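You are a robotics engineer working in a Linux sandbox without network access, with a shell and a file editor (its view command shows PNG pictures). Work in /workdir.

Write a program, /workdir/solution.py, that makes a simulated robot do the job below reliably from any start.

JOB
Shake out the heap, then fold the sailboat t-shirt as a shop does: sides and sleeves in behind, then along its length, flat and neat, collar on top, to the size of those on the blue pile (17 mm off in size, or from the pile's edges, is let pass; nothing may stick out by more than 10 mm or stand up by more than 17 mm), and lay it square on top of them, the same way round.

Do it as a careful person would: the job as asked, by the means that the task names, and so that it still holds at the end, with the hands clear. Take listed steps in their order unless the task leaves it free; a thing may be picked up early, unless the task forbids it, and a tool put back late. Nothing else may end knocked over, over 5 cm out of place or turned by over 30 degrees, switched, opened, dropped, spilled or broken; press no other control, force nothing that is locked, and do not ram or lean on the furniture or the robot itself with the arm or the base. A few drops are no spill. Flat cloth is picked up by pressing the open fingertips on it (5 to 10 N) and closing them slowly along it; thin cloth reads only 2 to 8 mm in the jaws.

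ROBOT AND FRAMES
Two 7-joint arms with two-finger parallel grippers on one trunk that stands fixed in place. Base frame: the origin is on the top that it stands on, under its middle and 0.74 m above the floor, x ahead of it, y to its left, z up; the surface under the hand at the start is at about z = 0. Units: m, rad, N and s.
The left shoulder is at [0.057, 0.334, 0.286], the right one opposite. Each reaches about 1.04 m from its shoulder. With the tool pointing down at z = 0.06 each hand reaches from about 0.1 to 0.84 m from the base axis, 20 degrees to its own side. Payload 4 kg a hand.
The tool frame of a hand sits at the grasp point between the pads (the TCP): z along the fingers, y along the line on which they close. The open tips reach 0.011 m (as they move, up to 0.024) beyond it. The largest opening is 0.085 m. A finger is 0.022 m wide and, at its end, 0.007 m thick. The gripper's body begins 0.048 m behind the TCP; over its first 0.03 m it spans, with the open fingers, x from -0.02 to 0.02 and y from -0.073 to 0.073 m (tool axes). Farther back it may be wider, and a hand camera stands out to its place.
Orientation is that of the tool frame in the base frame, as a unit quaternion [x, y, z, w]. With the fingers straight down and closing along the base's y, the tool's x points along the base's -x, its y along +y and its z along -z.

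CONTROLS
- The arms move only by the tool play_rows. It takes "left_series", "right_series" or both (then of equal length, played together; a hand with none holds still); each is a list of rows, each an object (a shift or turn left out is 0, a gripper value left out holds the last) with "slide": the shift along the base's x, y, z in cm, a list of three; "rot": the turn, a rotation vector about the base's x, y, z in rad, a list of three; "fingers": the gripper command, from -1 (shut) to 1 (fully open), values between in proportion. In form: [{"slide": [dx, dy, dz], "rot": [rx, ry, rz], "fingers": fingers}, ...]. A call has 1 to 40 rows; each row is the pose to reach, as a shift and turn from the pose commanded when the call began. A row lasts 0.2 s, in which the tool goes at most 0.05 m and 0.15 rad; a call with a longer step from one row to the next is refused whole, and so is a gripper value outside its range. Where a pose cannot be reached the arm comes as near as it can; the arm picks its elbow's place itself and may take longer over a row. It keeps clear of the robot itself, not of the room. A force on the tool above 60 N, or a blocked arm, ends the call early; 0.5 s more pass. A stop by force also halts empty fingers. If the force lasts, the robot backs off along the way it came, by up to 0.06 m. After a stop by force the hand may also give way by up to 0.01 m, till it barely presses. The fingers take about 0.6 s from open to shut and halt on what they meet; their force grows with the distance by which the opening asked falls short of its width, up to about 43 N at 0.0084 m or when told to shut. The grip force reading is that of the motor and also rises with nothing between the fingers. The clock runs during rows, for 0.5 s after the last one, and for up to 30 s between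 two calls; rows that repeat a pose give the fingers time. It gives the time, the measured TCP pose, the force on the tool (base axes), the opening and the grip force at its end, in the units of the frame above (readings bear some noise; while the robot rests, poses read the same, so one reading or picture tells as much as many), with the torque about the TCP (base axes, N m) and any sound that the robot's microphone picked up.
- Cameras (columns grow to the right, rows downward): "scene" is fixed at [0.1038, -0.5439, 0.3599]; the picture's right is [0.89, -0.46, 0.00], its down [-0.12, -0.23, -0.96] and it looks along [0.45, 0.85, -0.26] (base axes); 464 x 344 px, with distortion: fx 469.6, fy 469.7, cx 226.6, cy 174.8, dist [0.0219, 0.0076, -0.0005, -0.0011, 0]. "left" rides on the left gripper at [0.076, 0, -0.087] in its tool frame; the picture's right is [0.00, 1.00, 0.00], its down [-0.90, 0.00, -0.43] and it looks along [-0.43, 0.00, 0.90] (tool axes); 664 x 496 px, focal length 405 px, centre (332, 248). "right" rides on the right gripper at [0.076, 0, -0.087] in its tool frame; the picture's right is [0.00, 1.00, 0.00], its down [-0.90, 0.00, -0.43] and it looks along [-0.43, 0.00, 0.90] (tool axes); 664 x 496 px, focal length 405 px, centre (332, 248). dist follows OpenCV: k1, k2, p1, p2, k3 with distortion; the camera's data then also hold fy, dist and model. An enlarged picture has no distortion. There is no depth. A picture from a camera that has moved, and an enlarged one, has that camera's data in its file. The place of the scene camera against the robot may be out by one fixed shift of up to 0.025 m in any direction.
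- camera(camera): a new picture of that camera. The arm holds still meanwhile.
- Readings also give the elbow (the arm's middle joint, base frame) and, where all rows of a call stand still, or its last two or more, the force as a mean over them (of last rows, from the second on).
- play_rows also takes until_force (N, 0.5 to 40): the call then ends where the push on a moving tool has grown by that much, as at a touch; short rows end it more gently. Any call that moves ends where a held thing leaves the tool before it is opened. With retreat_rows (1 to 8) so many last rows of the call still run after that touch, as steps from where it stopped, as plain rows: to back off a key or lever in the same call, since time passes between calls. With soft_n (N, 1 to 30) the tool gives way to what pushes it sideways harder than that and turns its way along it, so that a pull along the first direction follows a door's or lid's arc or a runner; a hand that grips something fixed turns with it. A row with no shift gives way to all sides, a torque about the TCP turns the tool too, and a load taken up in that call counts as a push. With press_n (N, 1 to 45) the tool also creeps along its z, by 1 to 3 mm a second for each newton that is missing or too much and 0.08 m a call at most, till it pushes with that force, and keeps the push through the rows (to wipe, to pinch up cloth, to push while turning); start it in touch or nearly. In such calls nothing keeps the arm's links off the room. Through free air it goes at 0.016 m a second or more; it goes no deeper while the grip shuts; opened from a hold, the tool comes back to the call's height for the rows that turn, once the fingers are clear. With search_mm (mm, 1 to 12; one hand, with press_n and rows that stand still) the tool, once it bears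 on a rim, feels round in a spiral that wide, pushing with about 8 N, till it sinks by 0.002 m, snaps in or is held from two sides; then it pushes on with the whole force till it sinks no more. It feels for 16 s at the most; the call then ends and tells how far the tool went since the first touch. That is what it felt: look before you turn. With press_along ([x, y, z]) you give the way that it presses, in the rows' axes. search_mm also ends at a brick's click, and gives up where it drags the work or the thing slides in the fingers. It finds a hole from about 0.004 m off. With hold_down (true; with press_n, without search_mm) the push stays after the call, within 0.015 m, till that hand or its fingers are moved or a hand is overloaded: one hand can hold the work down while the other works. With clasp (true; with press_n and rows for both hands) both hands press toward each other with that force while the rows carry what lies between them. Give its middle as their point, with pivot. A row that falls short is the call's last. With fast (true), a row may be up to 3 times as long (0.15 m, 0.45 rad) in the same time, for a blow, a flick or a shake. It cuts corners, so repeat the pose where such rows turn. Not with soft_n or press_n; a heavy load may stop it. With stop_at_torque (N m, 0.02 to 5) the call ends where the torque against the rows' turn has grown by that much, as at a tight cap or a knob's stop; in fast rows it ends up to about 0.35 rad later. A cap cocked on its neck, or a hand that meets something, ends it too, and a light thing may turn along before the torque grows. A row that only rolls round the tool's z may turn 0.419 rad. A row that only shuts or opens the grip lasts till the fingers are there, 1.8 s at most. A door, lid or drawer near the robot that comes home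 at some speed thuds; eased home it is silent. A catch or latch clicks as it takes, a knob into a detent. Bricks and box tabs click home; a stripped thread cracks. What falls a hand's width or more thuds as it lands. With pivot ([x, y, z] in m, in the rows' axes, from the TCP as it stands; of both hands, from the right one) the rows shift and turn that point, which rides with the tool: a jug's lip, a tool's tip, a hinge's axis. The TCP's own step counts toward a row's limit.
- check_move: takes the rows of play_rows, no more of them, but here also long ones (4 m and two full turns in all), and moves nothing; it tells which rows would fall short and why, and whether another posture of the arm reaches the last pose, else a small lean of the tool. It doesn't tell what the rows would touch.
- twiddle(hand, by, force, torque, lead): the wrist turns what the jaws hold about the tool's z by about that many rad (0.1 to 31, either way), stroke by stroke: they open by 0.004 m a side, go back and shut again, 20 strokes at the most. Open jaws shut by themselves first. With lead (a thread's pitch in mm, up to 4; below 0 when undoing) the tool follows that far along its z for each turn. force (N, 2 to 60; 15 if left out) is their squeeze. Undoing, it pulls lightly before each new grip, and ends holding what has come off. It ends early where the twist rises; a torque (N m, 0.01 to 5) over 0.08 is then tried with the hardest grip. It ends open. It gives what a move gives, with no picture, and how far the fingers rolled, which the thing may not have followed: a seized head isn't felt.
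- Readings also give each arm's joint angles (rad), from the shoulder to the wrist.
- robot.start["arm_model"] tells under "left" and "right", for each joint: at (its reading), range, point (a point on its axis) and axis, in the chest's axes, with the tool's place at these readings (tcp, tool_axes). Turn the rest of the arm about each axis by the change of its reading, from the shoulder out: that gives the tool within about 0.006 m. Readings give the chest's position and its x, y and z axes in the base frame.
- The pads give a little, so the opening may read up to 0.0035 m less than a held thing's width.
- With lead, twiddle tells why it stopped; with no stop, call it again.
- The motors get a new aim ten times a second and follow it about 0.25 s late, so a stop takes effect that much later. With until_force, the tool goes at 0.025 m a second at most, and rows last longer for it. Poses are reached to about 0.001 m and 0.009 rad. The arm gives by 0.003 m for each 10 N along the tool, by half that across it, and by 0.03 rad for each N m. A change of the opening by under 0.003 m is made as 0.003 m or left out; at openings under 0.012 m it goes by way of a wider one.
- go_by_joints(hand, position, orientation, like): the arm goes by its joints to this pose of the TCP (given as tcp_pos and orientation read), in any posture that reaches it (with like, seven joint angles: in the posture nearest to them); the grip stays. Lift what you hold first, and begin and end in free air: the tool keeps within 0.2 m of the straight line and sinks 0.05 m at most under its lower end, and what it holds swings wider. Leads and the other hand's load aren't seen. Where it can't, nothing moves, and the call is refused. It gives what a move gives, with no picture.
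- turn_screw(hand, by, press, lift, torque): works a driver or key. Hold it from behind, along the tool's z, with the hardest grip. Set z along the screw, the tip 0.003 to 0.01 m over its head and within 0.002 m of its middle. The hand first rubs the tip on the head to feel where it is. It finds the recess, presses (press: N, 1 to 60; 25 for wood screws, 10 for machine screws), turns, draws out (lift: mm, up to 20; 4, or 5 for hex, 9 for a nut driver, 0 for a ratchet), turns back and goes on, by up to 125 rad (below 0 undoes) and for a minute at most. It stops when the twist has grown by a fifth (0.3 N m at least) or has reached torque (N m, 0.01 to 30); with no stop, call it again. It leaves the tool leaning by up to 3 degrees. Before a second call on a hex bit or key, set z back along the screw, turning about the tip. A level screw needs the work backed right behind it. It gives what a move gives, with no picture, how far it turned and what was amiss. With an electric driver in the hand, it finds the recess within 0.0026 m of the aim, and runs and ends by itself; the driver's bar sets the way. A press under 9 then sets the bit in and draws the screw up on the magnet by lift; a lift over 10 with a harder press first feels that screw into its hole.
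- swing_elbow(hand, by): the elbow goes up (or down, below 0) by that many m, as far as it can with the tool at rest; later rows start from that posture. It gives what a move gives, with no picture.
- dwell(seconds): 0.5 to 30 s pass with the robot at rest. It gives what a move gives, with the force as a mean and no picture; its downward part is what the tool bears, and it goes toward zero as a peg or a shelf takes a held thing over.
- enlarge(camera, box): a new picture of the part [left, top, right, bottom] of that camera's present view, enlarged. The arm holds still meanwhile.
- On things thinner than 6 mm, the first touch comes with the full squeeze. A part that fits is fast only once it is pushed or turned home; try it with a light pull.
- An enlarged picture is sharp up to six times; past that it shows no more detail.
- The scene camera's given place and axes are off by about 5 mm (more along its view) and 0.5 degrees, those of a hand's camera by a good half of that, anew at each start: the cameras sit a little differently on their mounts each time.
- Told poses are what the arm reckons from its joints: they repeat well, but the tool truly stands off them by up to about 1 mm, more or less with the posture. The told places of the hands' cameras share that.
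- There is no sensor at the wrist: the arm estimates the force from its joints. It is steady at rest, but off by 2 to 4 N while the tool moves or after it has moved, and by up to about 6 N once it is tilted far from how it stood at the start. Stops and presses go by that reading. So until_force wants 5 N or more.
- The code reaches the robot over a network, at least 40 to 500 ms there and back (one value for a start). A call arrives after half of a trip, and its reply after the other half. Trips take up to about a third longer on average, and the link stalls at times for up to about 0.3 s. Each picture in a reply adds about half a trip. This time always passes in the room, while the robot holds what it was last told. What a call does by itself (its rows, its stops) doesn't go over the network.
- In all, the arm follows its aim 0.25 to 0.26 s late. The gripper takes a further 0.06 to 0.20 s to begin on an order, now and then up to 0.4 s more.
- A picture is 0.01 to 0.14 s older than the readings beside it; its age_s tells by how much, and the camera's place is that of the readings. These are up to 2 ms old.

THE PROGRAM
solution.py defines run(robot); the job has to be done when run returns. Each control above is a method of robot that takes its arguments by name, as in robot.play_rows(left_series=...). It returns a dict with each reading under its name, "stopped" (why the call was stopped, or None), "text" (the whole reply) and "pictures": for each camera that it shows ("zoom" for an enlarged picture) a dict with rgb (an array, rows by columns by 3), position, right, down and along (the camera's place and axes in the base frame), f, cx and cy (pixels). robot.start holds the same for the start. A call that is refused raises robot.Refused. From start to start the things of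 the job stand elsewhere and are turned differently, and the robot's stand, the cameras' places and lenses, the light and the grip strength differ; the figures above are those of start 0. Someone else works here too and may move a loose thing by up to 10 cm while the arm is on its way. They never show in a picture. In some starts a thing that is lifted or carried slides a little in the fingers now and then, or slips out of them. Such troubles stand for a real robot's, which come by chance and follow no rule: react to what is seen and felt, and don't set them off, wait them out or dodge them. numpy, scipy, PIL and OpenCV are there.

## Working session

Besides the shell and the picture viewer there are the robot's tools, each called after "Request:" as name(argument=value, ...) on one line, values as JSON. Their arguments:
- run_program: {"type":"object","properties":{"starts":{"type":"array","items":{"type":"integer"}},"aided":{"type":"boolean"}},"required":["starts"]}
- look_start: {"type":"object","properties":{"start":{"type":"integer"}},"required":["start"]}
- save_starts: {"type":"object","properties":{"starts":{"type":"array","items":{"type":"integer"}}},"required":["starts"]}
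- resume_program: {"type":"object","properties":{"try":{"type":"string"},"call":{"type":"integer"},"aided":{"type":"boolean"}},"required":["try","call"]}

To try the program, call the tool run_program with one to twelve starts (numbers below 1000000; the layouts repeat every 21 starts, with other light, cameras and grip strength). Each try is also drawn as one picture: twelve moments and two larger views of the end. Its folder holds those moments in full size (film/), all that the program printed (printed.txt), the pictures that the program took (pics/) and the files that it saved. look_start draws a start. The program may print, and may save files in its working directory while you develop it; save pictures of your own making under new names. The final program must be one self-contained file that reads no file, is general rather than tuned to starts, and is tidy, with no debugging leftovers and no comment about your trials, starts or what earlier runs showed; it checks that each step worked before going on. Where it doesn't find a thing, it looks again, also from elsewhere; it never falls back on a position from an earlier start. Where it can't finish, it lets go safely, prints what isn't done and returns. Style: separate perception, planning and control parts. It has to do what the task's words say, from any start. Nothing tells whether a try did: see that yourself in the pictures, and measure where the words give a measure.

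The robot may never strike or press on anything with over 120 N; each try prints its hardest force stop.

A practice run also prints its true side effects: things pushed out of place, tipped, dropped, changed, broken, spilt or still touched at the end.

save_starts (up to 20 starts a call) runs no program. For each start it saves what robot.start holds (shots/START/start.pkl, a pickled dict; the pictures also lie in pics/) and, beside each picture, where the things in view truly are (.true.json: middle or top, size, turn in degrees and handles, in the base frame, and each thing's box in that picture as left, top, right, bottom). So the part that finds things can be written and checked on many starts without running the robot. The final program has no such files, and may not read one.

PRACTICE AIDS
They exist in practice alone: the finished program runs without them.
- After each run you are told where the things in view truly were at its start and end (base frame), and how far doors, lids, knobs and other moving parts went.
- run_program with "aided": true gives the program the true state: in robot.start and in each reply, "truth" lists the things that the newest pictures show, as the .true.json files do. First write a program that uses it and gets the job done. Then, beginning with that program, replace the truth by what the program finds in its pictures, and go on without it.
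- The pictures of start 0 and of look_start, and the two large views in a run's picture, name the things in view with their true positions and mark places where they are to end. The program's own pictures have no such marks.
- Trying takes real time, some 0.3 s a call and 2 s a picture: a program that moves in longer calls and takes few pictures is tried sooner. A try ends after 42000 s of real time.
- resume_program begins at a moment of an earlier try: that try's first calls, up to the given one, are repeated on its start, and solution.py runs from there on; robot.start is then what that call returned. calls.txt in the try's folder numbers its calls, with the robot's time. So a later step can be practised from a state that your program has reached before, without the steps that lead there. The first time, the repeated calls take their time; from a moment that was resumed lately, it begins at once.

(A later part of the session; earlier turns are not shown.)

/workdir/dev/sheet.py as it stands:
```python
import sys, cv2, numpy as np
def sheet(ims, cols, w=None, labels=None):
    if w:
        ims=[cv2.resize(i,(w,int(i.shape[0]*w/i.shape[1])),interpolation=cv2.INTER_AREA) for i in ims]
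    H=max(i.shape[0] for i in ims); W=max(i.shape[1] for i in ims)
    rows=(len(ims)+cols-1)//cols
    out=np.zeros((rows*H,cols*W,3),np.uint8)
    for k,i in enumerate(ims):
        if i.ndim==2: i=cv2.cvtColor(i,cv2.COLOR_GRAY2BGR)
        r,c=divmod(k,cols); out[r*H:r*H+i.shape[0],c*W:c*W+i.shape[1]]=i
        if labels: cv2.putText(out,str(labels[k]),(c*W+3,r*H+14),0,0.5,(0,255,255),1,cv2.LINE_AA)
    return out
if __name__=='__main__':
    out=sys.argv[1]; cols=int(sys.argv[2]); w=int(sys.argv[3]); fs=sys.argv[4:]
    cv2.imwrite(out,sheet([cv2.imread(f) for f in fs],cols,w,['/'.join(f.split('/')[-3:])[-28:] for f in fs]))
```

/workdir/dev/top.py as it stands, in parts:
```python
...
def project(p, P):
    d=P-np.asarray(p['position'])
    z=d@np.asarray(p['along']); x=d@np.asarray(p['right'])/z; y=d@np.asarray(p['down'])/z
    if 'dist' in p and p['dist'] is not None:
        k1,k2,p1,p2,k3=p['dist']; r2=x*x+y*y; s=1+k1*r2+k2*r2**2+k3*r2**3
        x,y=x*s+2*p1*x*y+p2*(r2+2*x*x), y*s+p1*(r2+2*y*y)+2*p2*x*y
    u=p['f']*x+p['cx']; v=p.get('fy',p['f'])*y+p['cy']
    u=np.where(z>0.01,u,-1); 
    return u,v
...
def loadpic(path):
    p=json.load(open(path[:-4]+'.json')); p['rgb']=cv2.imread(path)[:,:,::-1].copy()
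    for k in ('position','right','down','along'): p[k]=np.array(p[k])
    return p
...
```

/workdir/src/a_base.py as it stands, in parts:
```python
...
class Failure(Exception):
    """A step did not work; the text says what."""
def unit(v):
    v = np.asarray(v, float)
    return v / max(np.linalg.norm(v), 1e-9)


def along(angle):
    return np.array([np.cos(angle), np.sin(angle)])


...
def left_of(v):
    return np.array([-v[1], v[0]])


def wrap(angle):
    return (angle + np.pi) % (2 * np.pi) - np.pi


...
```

View /workdir/view/top.png

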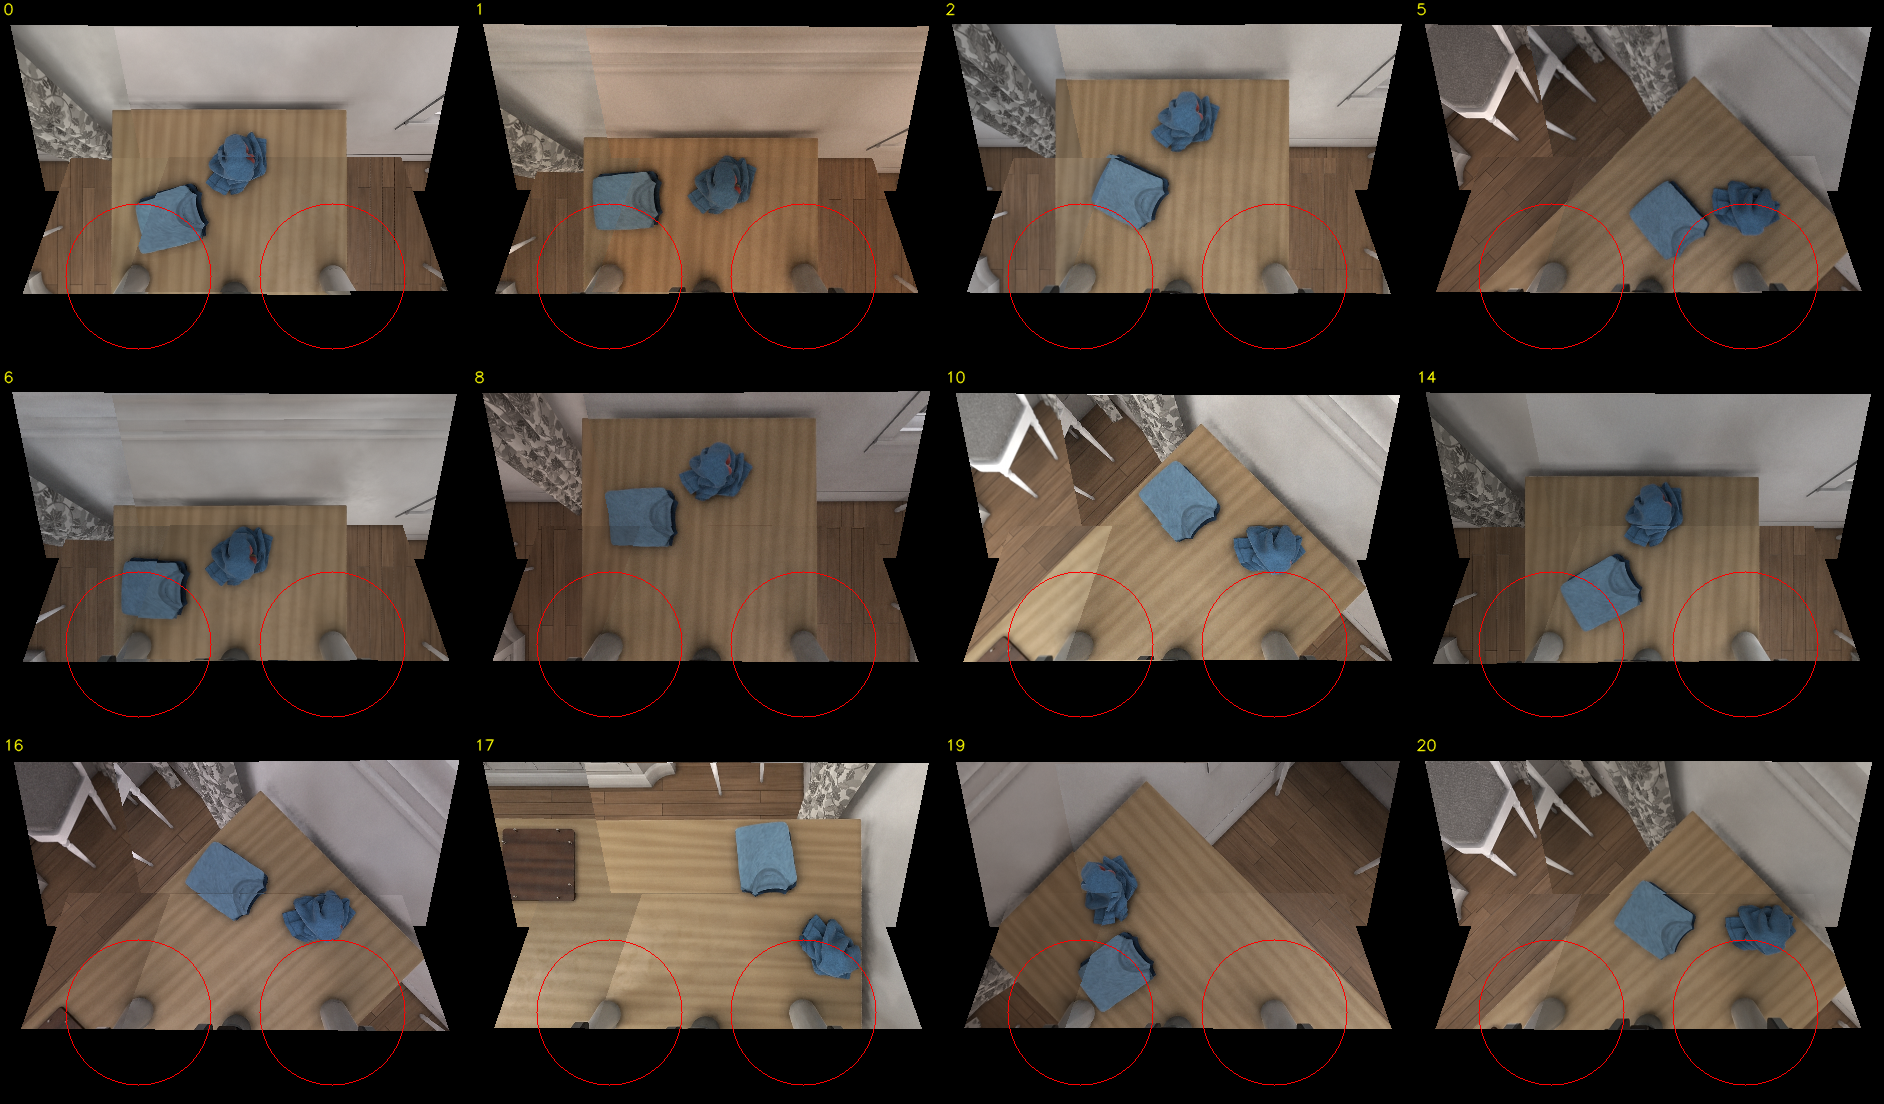

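```bash
cd /workdir; cat > dev/t5.py <<'EOF'
from top import *
from sheet import sheet
import glob
ims=[];L=[1,5,8,19,17,16]
rows=[[],[],[]]
for s in L:
    fs=sorted(glob.glob(f'runs/006_start{s}/pics/*.png'))[3:]
    p=loadpic(fs[2] if s!=19 else fs[3]); c=cv2.GaussianBlur(p['rgb'].astype('f4'),(0,0),1.5)+1
    r,g,b=np.log(c).transpose(2,0,1)
    hue=(g-b)/np.maximum(r-b,0.05)
    rows[0].append(p['rgb'][:,:,::-1]); rows[1].append(cv2.applyColorMap(np.clip((hue-0.2)/0.6*255,0,255).astype('u1'),cv2.COLORMAP_TURBO)); rows[2].append(cv2.applyColorMap(np.clip((b-r+1)/2*255,0,255).astype('u1'),cv2.COLORMAP_TURBO))
cv2.imwrite('view/a.png',sheet(sum(rows,[]),6,315))
EOF
python3 dev/t5.py
```

```text
(no output)
```

View /workdir/view/a.png

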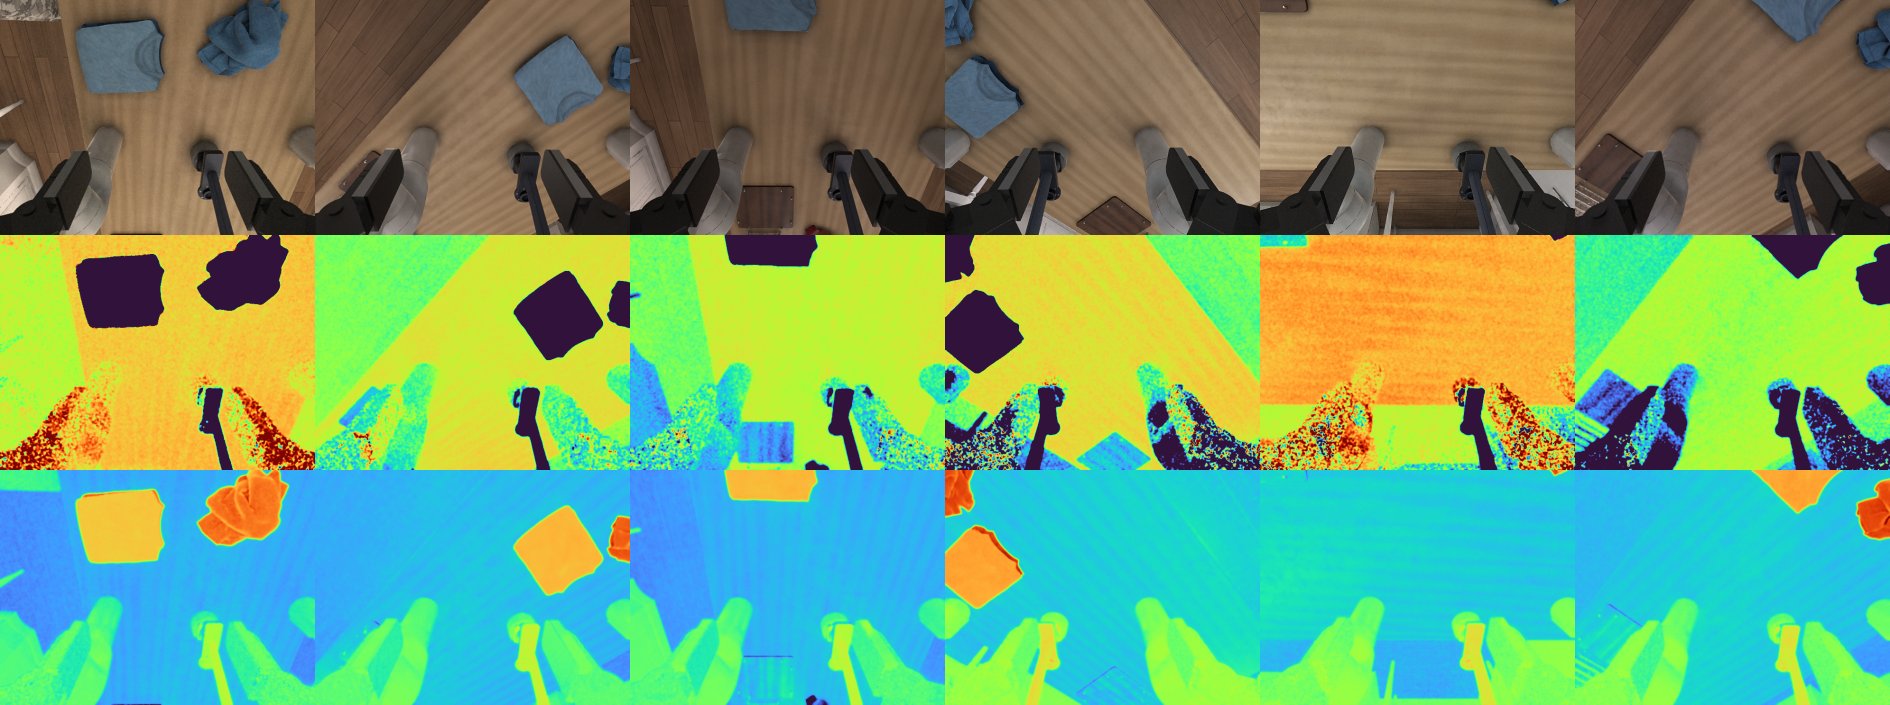

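```bash
cd /workdir; cat > dev/t6.py <<'EOF'
from top import *
import glob,json
for s in [0,1,2,5,6,8,10,14,16,17,19,20]:
    fs=sorted(glob.glob(f'runs/006_start{s}/pics/*.png'))[3:]
    T={}
    for c in ('scene','left','right'):
        for t in json.load(open(f'shots/{s}/pics/000_{c}.true.json'))['things']: T[t['name'],t['centre'][2]]=t
    pile=T['folded t-shirt',0.031]; sh=T['sailboat t-shirt',0.032]
    out=[]
    for f in fs:
        p=loadpic(f); c=np.log(cv2.GaussianBlur(p['rgb'].astype('f4'),(0,0),1.5)+1)
        def at(c0,z,r):
            P=np.array([[c0[0]+a,c0[1]+b,z] for a in np.linspace(-r,r,15) for b in np.linspace(-r,r,15)]); u,v=project(p,P); ok=(u>0)&(u<663)&(v>0)&(v<320)
            if ok.mean()<0.7: return None
            r_,g,b=c[v[ok].astype(int),u[ok].astype(int)].T
            return np.array([np.median(b-r_),np.median(g-0.6*r_-0.4*b),np.median(g)])
        r_,g,b=c[:320].transpose(2,0,1); w=(b-r_<-0.3); w&=(g-0.6*r_-0.4*b)>np.percentile((g-0.6*r_-0.4*b)[w],40)
        ref=np.array([np.median((b-r_)[w]),np.median((g-0.6*r_-0.4*b)[w]),np.median(g[w])])
        a,b=at(pile['centre'],0.042,0.05),at(sh['centre'],0.05,0.04)
        out.append(f"{f.split('_')[-1][0]} ref {ref[0]:.2f} {ref[1]:.3f} {ref[2]:.1f} P {'-' if a is None else np.round(a-ref,2)} S {'-' if b is None else np.round(b-ref,2)}")
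    print(s,' | '.join(out))
EOF
python3 dev/t6.py | sed 's/  */ /g'
```

```text
0 l ref -0.45 0.013 4.7 P - S [ 1.11 0.13 -0.3 ] | r ref -0.45 -0.007 4.8 P - S [ 1.09 0.13 -0.15] | l ref -0.42 0.014 4.8 P [0.81 0.09 0.03] S - | r ref -0.43 -0.003 4.7 P [0.82 0.08 0.02] S [ 1.08 0.13 -0.16]
1 l ref -0.57 -0.004 4.6 P - S [ 1.11 0.12 -0.36] | r ref -0.69 -0.032 4.6 P - S [ 1.07 0.12 -0.26] | l ref -0.54 -0.007 4.7 P [0.83 0.09 0.01] S [ 1.08 0.13 -0.39] | r ref -0.69 -0.030 4.6 P - S [ 1.09 0.12 -0.32]
2 l ref -0.39 0.001 4.6 P - S [ 1.12 0.13 -0.26] | r ref -0.47 -0.001 4.8 P - S [ 1.09 0.13 -0.16] | l ref -0.36 0.001 4.8 P [ 0.84 0.09 -0.04] S - | r ref -0.44 -0.001 4.8 P [ 0.82 0.08 -0.03] S -
5 l ref -0.52 -0.026 4.7 P - S - | r ref -0.44 -0.012 4.5 P - S - | l ref -0.49 -0.025 4.7 P [0.83 0.09 0.02] S - | r ref -0.42 -0.010 4.6 P [0.84 0.09 0.06] S [ 1.09 0.13 -0.33]
6 l ref -0.37 -0.001 4.5 P - S - | r ref -0.43 -0.001 4.6 P - S - | l ref -0.36 -0.003 4.5 P [0.85 0.09 0.04] S [ 1.11 0.15 -0.44] | r ref -0.41 -0.004 4.6 P - S [ 1.08 0.14 -0.33]
8 l ref -0.54 -0.032 4.4 P [0.88 0.09 0.05] S [ 1.13 0.13 -0.17] | r ref -0.48 -0.017 4.5 P [0.87 0.08 0.02] S [ 1.11 0.13 -0.15] | l ref -0.52 -0.034 4.4 P - S - | r ref -0.46 -0.019 4.5 P - S -
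10 l ref -0.41 0.011 5.0 P [0.83 0.09 0.07] S - | r ref -0.45 0.001 4.8 P [0.85 0.09 0.05] S [ 1.07 0.12 -0.22] | l ref -0.38 0.018 5.1 P - S - | r ref -0.42 0.006 4.9 P - S [ 1.05 0.12 -0.33]
14 l ref -0.45 0.006 4.4 P - S [ 1.11 0.13 -0.2 ] | r ref -0.42 0.009 4.4 P - S [ 1.11 0.13 -0.08] | l ref -0.44 0.004 4.5 P [0.86 0.09 0.01] S - | r ref -0.40 0.004 4.7 P [ 0.84 0.09 -0.01] S -
16 l ref -0.47 -0.043 4.4 P [0.88 0.09 0.08] S - | r ref -0.41 -0.031 4.6 P [0.85 0.09 0.06] S [ 1.09 0.13 -0.23] | l ref -0.44 -0.041 4.6 P - S - | r ref -0.39 -0.031 4.7 P - S [ 1.07 0.13 -0.26]
17 l ref -0.44 0.009 4.8 P [ 0.85 0.08 -0.05] S - | r ref -0.46 0.009 5.0 P [ 0.84 0.08 -0.04] S - | l ref -0.41 0.009 4.9 P - S - | r ref -0.43 0.009 4.9 P - S [ 1.06 0.12 -0.38]
19 l ref -0.52 -0.027 4.5 P - S [ 1.13 0.13 -0.26] | r ref -0.46 -0.016 4.6 P - S [ 1.13 0.13 -0.17] | l ref -0.51 -0.027 4.4 P [0.86 0.09 0.05] S - | r ref -0.42 -0.014 4.8 P [ 0.82 0.08 -0.13] S -
20 l ref -0.47 -0.016 4.7 P - S - | r ref -0.48 -0.003 4.6 P - S - | l ref -0.43 -0.011 4.8 P [ 0.83 0.09 -0.01] S - | r ref -0.46 0.000 4.7 P [0.84 0.09 0. ] S [ 1.09 0.13 -0.41]
```

```bash
cd /workdir; cat > dev/t7.py <<'EOF'
from top import *
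from sheet import sheet
import glob,json
ims=[]
for s,k in [(0,2),(1,2),(2,2),(8,0),(10,0),(17,1),(19,2),(20,3)]:
    fs=sorted(glob.glob(f'runs/006_start{s}/pics/*.png'))[3:]
    T={}
    for c in ('scene','left','right'):
        for t in json.load(open(f'shots/{s}/pics/000_{c}.true.json'))['things']: T[t['name'],t['centre'][2]]=t
    pile=T['folded t-shirt',0.031]; p=loadpic(fs[k]); a=np.radians(pile['yaw'])
    ex=np.array([np.cos(a),np.sin(a),0]); ey=np.array([-np.sin(a),np.cos(a),0]); c=np.array(pile['centre']); c[2]=0.040
    g=np.arange(-0.16,0.16,0.0007); U,V=np.meshgrid(g,-g)
    u,v=project(p,c+U[...,None]*ex+V[...,None]*ey)
    im=cv2.remap(p['rgb'],u.astype('f4'),v.astype('f4'),cv2.INTER_CUBIC)[:,:,::-1].copy()
    im=np.clip(im*1.3,0,255).astype('u1')
    f=lambda x,y:(int((x+0.16)/0.0007),int((0.16-y)/0.0007))
    cv2.rectangle(im,f(-0.0945,0.1145),f(0.0945,-0.1145),(0,255,255),1)
    ims.append(im)
cv2.imwrite('view/a.png',sheet(ims,4))
EOF
python3 dev/t7.py
```

```text
(no output)
```

View /workdir/view/a.png

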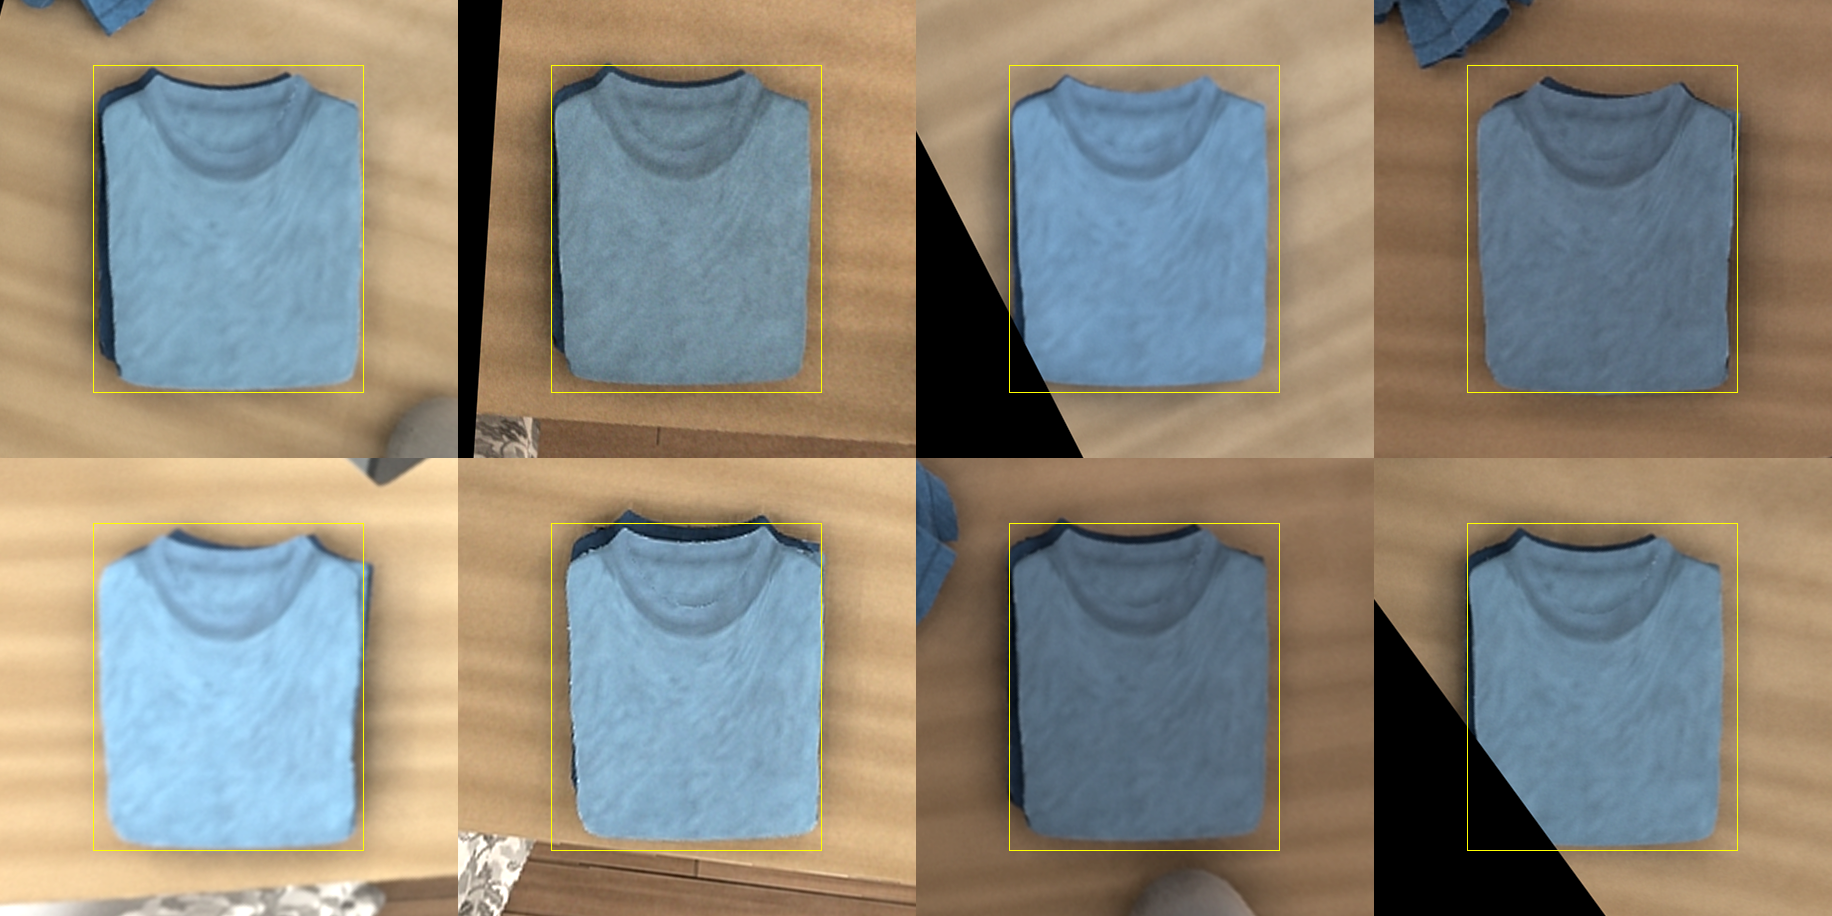

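```bash
cd /workdir; cat > src/b_perception.py <<'EOF'


# ----------------------------------------------------------------------------
# Perception
#
# Pictures are redrawn as maps seen from straight above, and colours are read
# as log ratios against the table's wood, which takes out light and colour cast.
# ----------------------------------------------------------------------------

CELL = 0.002
MAP_ORIGIN = np.array([-0.06, -0.76])
MAP_SIZE = (540, 760)
BLUE_GREY, BLUE_CLOTH, BLUE_DEEP = 0.27, 0.68, 0.97


def to_cell(xy):
    return (np.asarray(xy)[..., :2] - MAP_ORIGIN) / CELL


def to_world(cell):
    return np.asarray(cell) * CELL + MAP_ORIGIN


def disc(radius):
    n = 2 * int(round(radius / CELL)) + 1
    return cv2.getStructuringElement(cv2.MORPH_ELLIPSE, (n, n))


def opened(mask, radius):
    return cv2.morphologyEx(mask.astype(np.uint8), cv2.MORPH_OPEN, disc(radius)) > 0


def closed(mask, radius):
    return cv2.morphologyEx(mask.astype(np.uint8), cv2.MORPH_CLOSE, disc(radius)) > 0


def grown(mask, radius):
    return cv2.dilate(mask.astype(np.uint8), disc(radius)) > 0


def largest_part(mask):
    count, labels, stats, _ = cv2.connectedComponentsWithStats(mask.astype(np.uint8), connectivity=4)
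    if count < 2:
        return np.zeros(mask.shape, bool)
    return labels == 1 + np.argmax(stats[1:, cv2.CC_STAT_AREA])


def polygon_mask(points):
    mask = np.zeros(MAP_SIZE[::-1], np.uint8)
    cv2.fillPoly(mask, [np.round(to_cell(points) * 16).astype(np.int32)], 1, shift=4)
    return mask > 0


def area_of(mask):
    return mask.sum() * CELL ** 2


def points_of(mask):
    return to_world(np.argwhere(mask)[:, ::-1])


def outline_of(mask):
    """The outer border of a mask, counterclockwise."""
    contours, _ = cv2.findContours(mask.astype(np.uint8), cv2.RETR_EXTERNAL, cv2.CHAIN_APPROX_NONE)
    contour = max(contours, key=cv2.contourArea)
    return to_world(contour[::1 if cv2.contourArea(contour, True) > 0 else -1, 0])


def read_map(values, xy):
    """A map's values at points, interpolated."""
    cell = to_cell(xy)
    return ndimage.map_coordinates(values.astype(np.float32, copy=False), [cell[..., 1], cell[..., 0]], order=1)


def clear_of_fingers(x, y):
    """Whether a hand camera's ray (right and down, per unit depth) passes the open fingers."""
    return (y < 0.16) | ((np.abs(x) < 0.28) & (y < 0.55))


class View:
    """A hand camera's picture: blueness, greenness and brightness against the table."""

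    def __init__(self, picture):
        self.f, self.centre = picture["f"], np.array([picture["cx"], picture["cy"]])
        self.place = np.array(picture["position"], float)
        self.axes = np.array([picture["right"], picture["down"], picture["along"]], float)
        self.lens = np.array([[self.f, 0, self.centre[0]], [0, picture.get("fy", self.f), self.centre[1]], [0, 0, 1]])
        rgb = np.asarray(picture["rgb"], np.float32)
        if picture.get("dist") is not None:
            rgb = cv2.undistort(rgb, self.lens, np.array(picture["dist"], float))
        red, green, blue = cv2.split(np.log(cv2.GaussianBlur(rgb, (0, 0), 0.8) + 1))
        rows, columns = np.indices(red.shape)
        free = clear_of_fingers((columns - self.centre[0]) / self.f, (rows - self.centre[1]) / self.f)
        self.layers = np.dstack([blue - red, green - 0.6 * red - 0.4 * blue, green, free]).astype(np.float32)

    def wood_colour(self):
        """The colour of the table between the arms, or None if too little of it shows."""
        blue, green, bright, seen = self.from_above()
        near = seen & polygon_mask(np.array([[0.07, -0.25], [0.33, -0.25], [0.33, 0.25], [0.07, 0.25]]))
        if area_of(near) < 0.02:
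            return None
        near &= blue < np.percentile(blue[near], 10) + 0.15
        return np.array([np.median(layer[near]) for layer in (blue, green, bright)], np.float32)

    def balance(self, wood):
        self.layers[:, :, :3] -= wood
        return self

    def pixels(self, xyz):
        p = (np.asarray(xyz) - self.place) @ self.axes.T @ self.lens.T
        return p[..., :2] / p[..., 2:]

    def from_above(self, height=0.0):
        """Maps of blueness, greenness, brightness and what is in view, for a level plane."""
        plane = np.column_stack([[CELL, 0, 0], [0, CELL, 0], np.r_[MAP_ORIGIN, height] - self.place])
        layers = self.layers
        step = self.f * CELL / (self.place[2] - height)
        if step > 1.8:
            layers = cv2.GaussianBlur(layers, (0, 0), 0.35 * step)
        maps = cv2.warpPerspective(layers, self.lens @ self.axes @ plane, MAP_SIZE,
                                   flags=cv2.INTER_LINEAR | cv2.WARP_INVERSE_MAP)
        blue, green, bright, seen = cv2.split(maps)
        return blue, green, bright, seen > 0.99

    def cast(self, xy, height, onto=0.0):
        """Where points at a height appear in the map of another plane."""
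        return self.place[:2] + (xy - self.place[:2]) * (self.place[2] - onto) / (self.place[2] - height)


class Table:
    """The table top: its edges, which of them have a wall behind, and what else lies on it."""

    def __init__(self, views):
        votes = {kind: np.zeros(MAP_SIZE[::-1], np.int16) for kind in ("wood", "cloth", "grey", "other")}
        for view in views:
            blue, green, _, seen = view.from_above()
            wood = (blue < BLUE_GREY) & (cv2.GaussianBlur(green, (0, 0), 2) > -0.028)
            grey = (blue >= BLUE_GREY) & (blue < BLUE_CLOTH)
            cloth = blue >= BLUE_CLOTH
            for kind, mask in (("wood", wood), ("cloth", cloth), ("grey", grey), ("other", ~(wood | grey | cloth))):
                votes[kind] += mask & seen
        wood = opened(votes["wood"] > votes["other"], 0.012)
        top = largest_part(wood | grown(opened(votes["cloth"] > 0, 0.012), 0.01)) & wood
        if area_of(top) < 0.1:
            raise Failure("the table was not found")
        hull = cv2.convexHull(to_cell(outline_of(closed(top, 0.03) | top)).astype(np.float32))
        hull = cv2.convexHull(np.vstack([hull[:, 0], to_cell(points_of(top)[::50])]).astype(np.float32))
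        self.corners = to_world(cv2.approxPolyDP(hull, 0.006 / CELL, True)[:, 0].astype(float))
        self.mask = polygon_mask(self.corners)
        self.clutter = opened(self.mask & (votes["other"] > votes["wood"] + votes["cloth"]), 0.02)
        edges, walls = [], []
        for a, b in zip(self.corners, np.roll(self.corners, -1, 0)):
            outward = -left_of(unit(b - a))
            edges.append(np.r_[outward, outward @ a])
            beyond = np.linspace(a, b, 40) + 0.04 * outward
            grey, other = (read_map(votes[kind], beyond).sum() for kind in ("grey", "other"))
            if np.linalg.norm(b - a) > 0.3 and outward[0] > -0.5 and grey > 2 * other + 15:
                walls.append(edges[-1])
        self.edges, self.walls = np.array(edges), np.array(walls).reshape(-1, 3)

    def inside(self, xy):
        """Distance of points from the nearest edge, negative off the table."""
        return np.min(self.edges[:, 2] - xy[..., :2] @ self.edges[:, :2].T, axis=-1)

    def from_walls(self, xy):
        return np.min(self.walls[:, 2] - xy[..., :2] @ self.walls[:, :2].T, axis=-1, initial=1.0)


class Box:
    """A rectangle in the plane with a collar end: x runs across it and y towards the collar."""

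    def __init__(self, centre, angle, width, length, height=0.0):
        self.centre, self.angle = np.asarray(centre, float), angle
        self.width, self.length, self.height = width, length, height
        self.up = along(angle)
        self.right = -left_of(self.up)

    def at(self, x, y):
        return self.centre + np.multiply.outer(x, self.right) + np.multiply.outer(y, self.up)

    def local(self, xy):
        d = np.asarray(xy)[..., :2] - self.centre
        return np.stack([d @ self.right, d @ self.up], -1)

    def corners(self, margin=0.0):
        x, y = self.width / 2 + margin, self.length / 2 + margin
        return self.at(np.array([x, -x, -x, x]), np.array([y, y, -y, -y]))

    def distance(self, xy):
        """Distance of points from the rectangle, negative within it."""
        d = np.abs(self.local(xy)) - [self.width / 2, self.length / 2]
        return np.linalg.norm(np.maximum(d, 0), axis=-1) + np.minimum(d.max(-1), 0)


def fit_box(mask, near_angle):
    """The rectangle round a folded shirt, with its axis midway between the two long sides."""
    border, angle = outline_of(mask), near_angle
    for _ in range(3):
        box = Box(border.mean(0), angle, 0, 0)
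        x, y = box.local(border).T
        middle = np.abs(y - (y.max() + y.min()) / 2) < 0.33 * np.ptp(y)
        slopes = [np.polyfit(y[middle & side], x[middle & side], 1)[0] for side in (x < 0, x > 0)]
        angle -= np.arctan(np.mean(slopes))
    box = Box(box.centre, angle, 0, 0)
    local = box.local(border)
    low, high = local.min(0) - CELL / 2, local.max(0) + CELL / 2
    return Box(box.at(*(low + high) / 2), angle, *(high - low))


def pile_top(view, height):
    """The pale shirt on top of the pile, and whether all of it is in view."""
    blue, _, bright, seen = view.from_above(height)
    pale = seen & (blue > BLUE_CLOTH) & (blue < BLUE_DEEP)
    core = largest_part(opened(pale, 0.012))
    if area_of(core) < 0.008:
        return core, False, seen
    edge = seen & (blue > 0.45) & (blue < BLUE_DEEP) & (bright > np.median(bright[core]) - 0.4)
    top = ndimage.binary_fill_holes(largest_part(opened(edge & grown(core, 0.012), 0.004)))
    return top, bool(seen[grown(top, 0.006)].all()), seen


def pile_height(views):
    """The height at which the pile's top lies at one place in all views, or None."""
    tops = [(view, outline_of(top)) for view in views for top, whole, _ in [pile_top(view, 0.0)] if whole]
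    if len(tops) < 2 or np.ptp([view.place[:2] for view, _ in tops], axis=0).max() < 0.15:
        return None
    heights = np.arange(0.0, 0.15, 0.001)
    middles = [(view, (border.min(0) + border.max(0)) / 2) for view, border in tops]
    scatter = [np.var([view.cast(middle, 0.0, h) for view, middle in middles], axis=0).sum() for h in heights]
    return float(heights[np.argmin(scatter)])


def find_pile(views, height):
    """The top shirt of the pile as a Box, from the view most nearly above it; None if none shows it whole."""
    found = []
    for view in views:
        top, whole, _ = pile_top(view, height)
        if whole and area_of(top) > 0.015:
            found.append((np.linalg.norm(points_of(top).mean(0) - view.place[:2]), top))
    if not found:
        return None
    top = min(found, key=lambda item: item[0])[1]
    _, sides, degrees = cv2.minAreaRect(to_cell(outline_of(top)).astype(np.float32))
    box = fit_box(top, np.radians(degrees + (90 if sides[0] < sides[1] else 0)))
    y = box.local(points_of(top))[:, 1]
    collar_ahead = np.sum(y > box.length / 2 - 0.02) < np.sum(y < 0.02 - box.length / 2)
    return Box(box.centre, wrap(box.angle + (0 if collar_ahead else np.pi)), box.width, box.length, height)


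class Cloth:
    """The shirt as one view shows it: its silhouette on a level plane, and its print."""

    def __init__(self, view, table, pile, height=0.004):
        self.view = view
        self.blue, green, self.bright, seen = view.from_above(height)
        behind_pile = np.zeros_like(seen)
        if pile is not None:
            rim = pile.corners(0.022)
            shadow = np.vstack([view.cast(rim, z, height) for z in (0.0, pile.height)])
            behind_pile = polygon_mask(cv2.convexHull(shadow.astype(np.float32))[:, 0])
        seen &= grown(table.mask, 0.05)
        core = opened(seen & (self.blue > BLUE_DEEP) & ~behind_pile, 0.008)
        level = np.median(self.bright[core]) if core.any() else 0.0
        over_pile = opened(seen & (self.blue > BLUE_DEEP) & (self.bright > level - 0.45), 0.006)
        plain = seen & (self.blue > 0.6) & ~behind_pile | over_pile & behind_pile
        vivid = seen & ((green < -0.15) | ((self.blue < -0.4) & (green > 0.08)))
        body = largest_part(opened(plain | vivid & grown(core, 0.04), 0.003) & (grown(core, 0.04) | behind_pile))
        self.mask = ndimage.binary_fill_holes(body)
        self.print = opened(self.mask & (self.blue < BLUE_CLOTH), 0.003)
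        self.area = area_of(self.mask)
        self.found = self.area > 0.008
        if self.found:
            self.whole = bool((view.from_above(height)[3] | ~grown(self.mask, 0.006)).all())
            self.outline = outline_of(self.mask)
            self.centre = points_of(self.mask).mean(0)

    def edge(self, start, direction, farthest=0.4):
        """How far the cloth reaches from a point on it in a direction."""
        steps = np.arange(0, farthest, 0.001)
        off = np.flatnonzero(read_map(self.mask, start + steps[:, None] * direction) < 0.5)
        return steps[off[0]] if len(off) else farthest
EOF
cat > dev/build.py <<'EOF'
import glob,sys
def source(): return ''.join(open(f).read() for f in sorted(glob.glob('/workdir/src/[a-z]_*.py')))
if __name__=='__main__':
    open('/workdir/dev/sol.py','w').write(source())
EOF
cat > dev/util.py <<'EOF'
import json,glob,cv2,numpy as np
from top import loadpic
from sheet import sheet
def truth(s):
    T={}
    for c in ('scene','left','right'):
        for t in json.load(open(f'/workdir/shots/{s%21}/pics/000_{c}.true.json'))['things']: T[t['name'],t['centre'][2]]=t
    return T['sailboat t-shirt',0.032],T['folded t-shirt',0.031]
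def rgbmap(p,z=0.0):
    import sol
    v=sol.View(p); plane=np.column_stack([[sol.CELL,0,0],[0,sol.CELL,0],np.r_[sol.MAP_ORIGIN,z]-v.place])
    return cv2.warpPerspective(np.ascontiguousarray(p['rgb'][:,:,::-1]),v.lens@v.axes@plane,sol.MAP_SIZE,flags=cv2.INTER_LINEAR|cv2.WARP_INVERSE_MAP)
def upright(im): return np.ascontiguousarray(im.transpose(1,0,*range(2,im.ndim))[::-1,::-1])
def poly(im,pts,col,closed=True,w=1):
    import sol
    cv2.polylines(im,[np.round(sol.to_cell(np.asarray(pts))*16).astype('i4')],closed,col,w,cv2.LINE_AA,4)
EOF
cat > dev/t8.py <<'EOF'
from util import *
from sol import *
import time
ims=[];L=[0,1,2,5,6,8,10,14,16,17,19,20]
for s in L:
    fs=sorted(glob.glob(f'runs/006_start{s}/pics/*.png'))[3:]
    ps=[loadpic(f) for f in fs]; t0=time.time(); vs=[View(p) for p in ps]
    wood=[vs[2].wood_colour(),vs[3].wood_colour()]
    for i,v in enumerate(vs): v.balance(wood[i%2])
    T=Table(vs); t1=time.time(); h=pile_height(vs); P=find_pile(vs,0.04); sh,pl=truth(s); t2=time.time()
    print(s,len(T.corners),np.round(T.walls,3).tolist(),h, None if P is None else (np.round(P.centre-pl['centre'][:2],3),round(np.degrees(wrap(P.angle-np.radians(pl['yaw']+90))),1),round(P.width,3),round(P.length,3)),round(t1-t0,2),round(t2-t1,2))
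    im=np.zeros((760,540,3),'u1')
    for p,v in zip(ps,vs): seen=v.from_above()[3]; im[seen]=rgbmap(p)[seen]
    im[T.clutter]=(255,0,255)
    poly(im,T.corners,(0,255,0),w=2)
    if P: poly(im,P.corners(),(0,255,255)); poly(im,[P.centre,P.at(0,0.1)],(0,0,255),w=2)
    for v in vs:
        c=Cloth(v,T,P,0.004)
        if c.found and c.whole: poly(im,c.outline,(255,255,255))
    ims.append(upright(im))
cv2.imwrite('view/top.png',sheet(ims,4,470,L))
EOF
python3 dev/build.py; python3 dev/t8.py
```

```text
0 9 [[1.0, -0.0, 0.63]] None (array([-0.004,  0.002]), np.float64(1.3), np.float64(0.182), np.float64(0.222)) 0.18 0.24
1 9 [[1.0, 0.016, 0.542]] None (array([0.003, 0.   ]), np.float64(0.5), np.float64(0.18), np.float64(0.219)) 0.16 0.19
2 9 [[1.0, -0.0, 0.736]] None (array([ 0.002, -0.   ]), np.float64(1.0), np.float64(0.182), np.float64(0.219)) 0.13 0.2
5 9 [[0.72, -0.694, 0.644]] 0.031 (array([ 0.004, -0.002]), np.float64(1.1), np.float64(0.179), np.float64(0.218)) 0.13 0.19
6 8 [[1.0, 0.003, 0.535]] None (array([ 0.003, -0.005]), np.float64(0.6), np.float64(0.181), np.float64(0.221)) 0.12 0.18
8 9 [[1.0, 0.003, 0.833]] None (array([-0.003,  0.006]), np.float64(-0.6), np.float64(0.184), np.float64(0.218)) 0.16 0.19
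10 9 [[0.727, -0.687, 0.651]] 0.032 (array([-0.003, -0.001]), np.float64(1.1), np.float64(0.182), np.float64(0.219)) 0.13 0.18
14 9 [[1.0, -0.003, 0.633]] None (array([-0.001,  0.004]), np.float64(1.0), np.float64(0.18), np.float64(0.22)) 0.13 0.19
16 9 [[0.728, -0.685, 0.648]] 0.03 (array([-0.004,  0.005]), np.float64(0.7), np.float64(0.188), np.float64(0.22)) 0.14 0.21
17 10 [[0.006, -1.0, 0.53]] None (array([-0.002,  0.006]), np.float64(0.6), np.float64(0.182), np.float64(0.219)) 0.13 0.16
19 9 [[0.702, 0.712, 0.686]] None (array([0.002, 0.   ]), np.float64(1.1), np.float64(0.179), np.float64(0.219)) 0.13 0.19
20 10 [[0.691, -0.723, 0.636], [0.721, -0.693, 0.639]] None None 0.13 0.2
```

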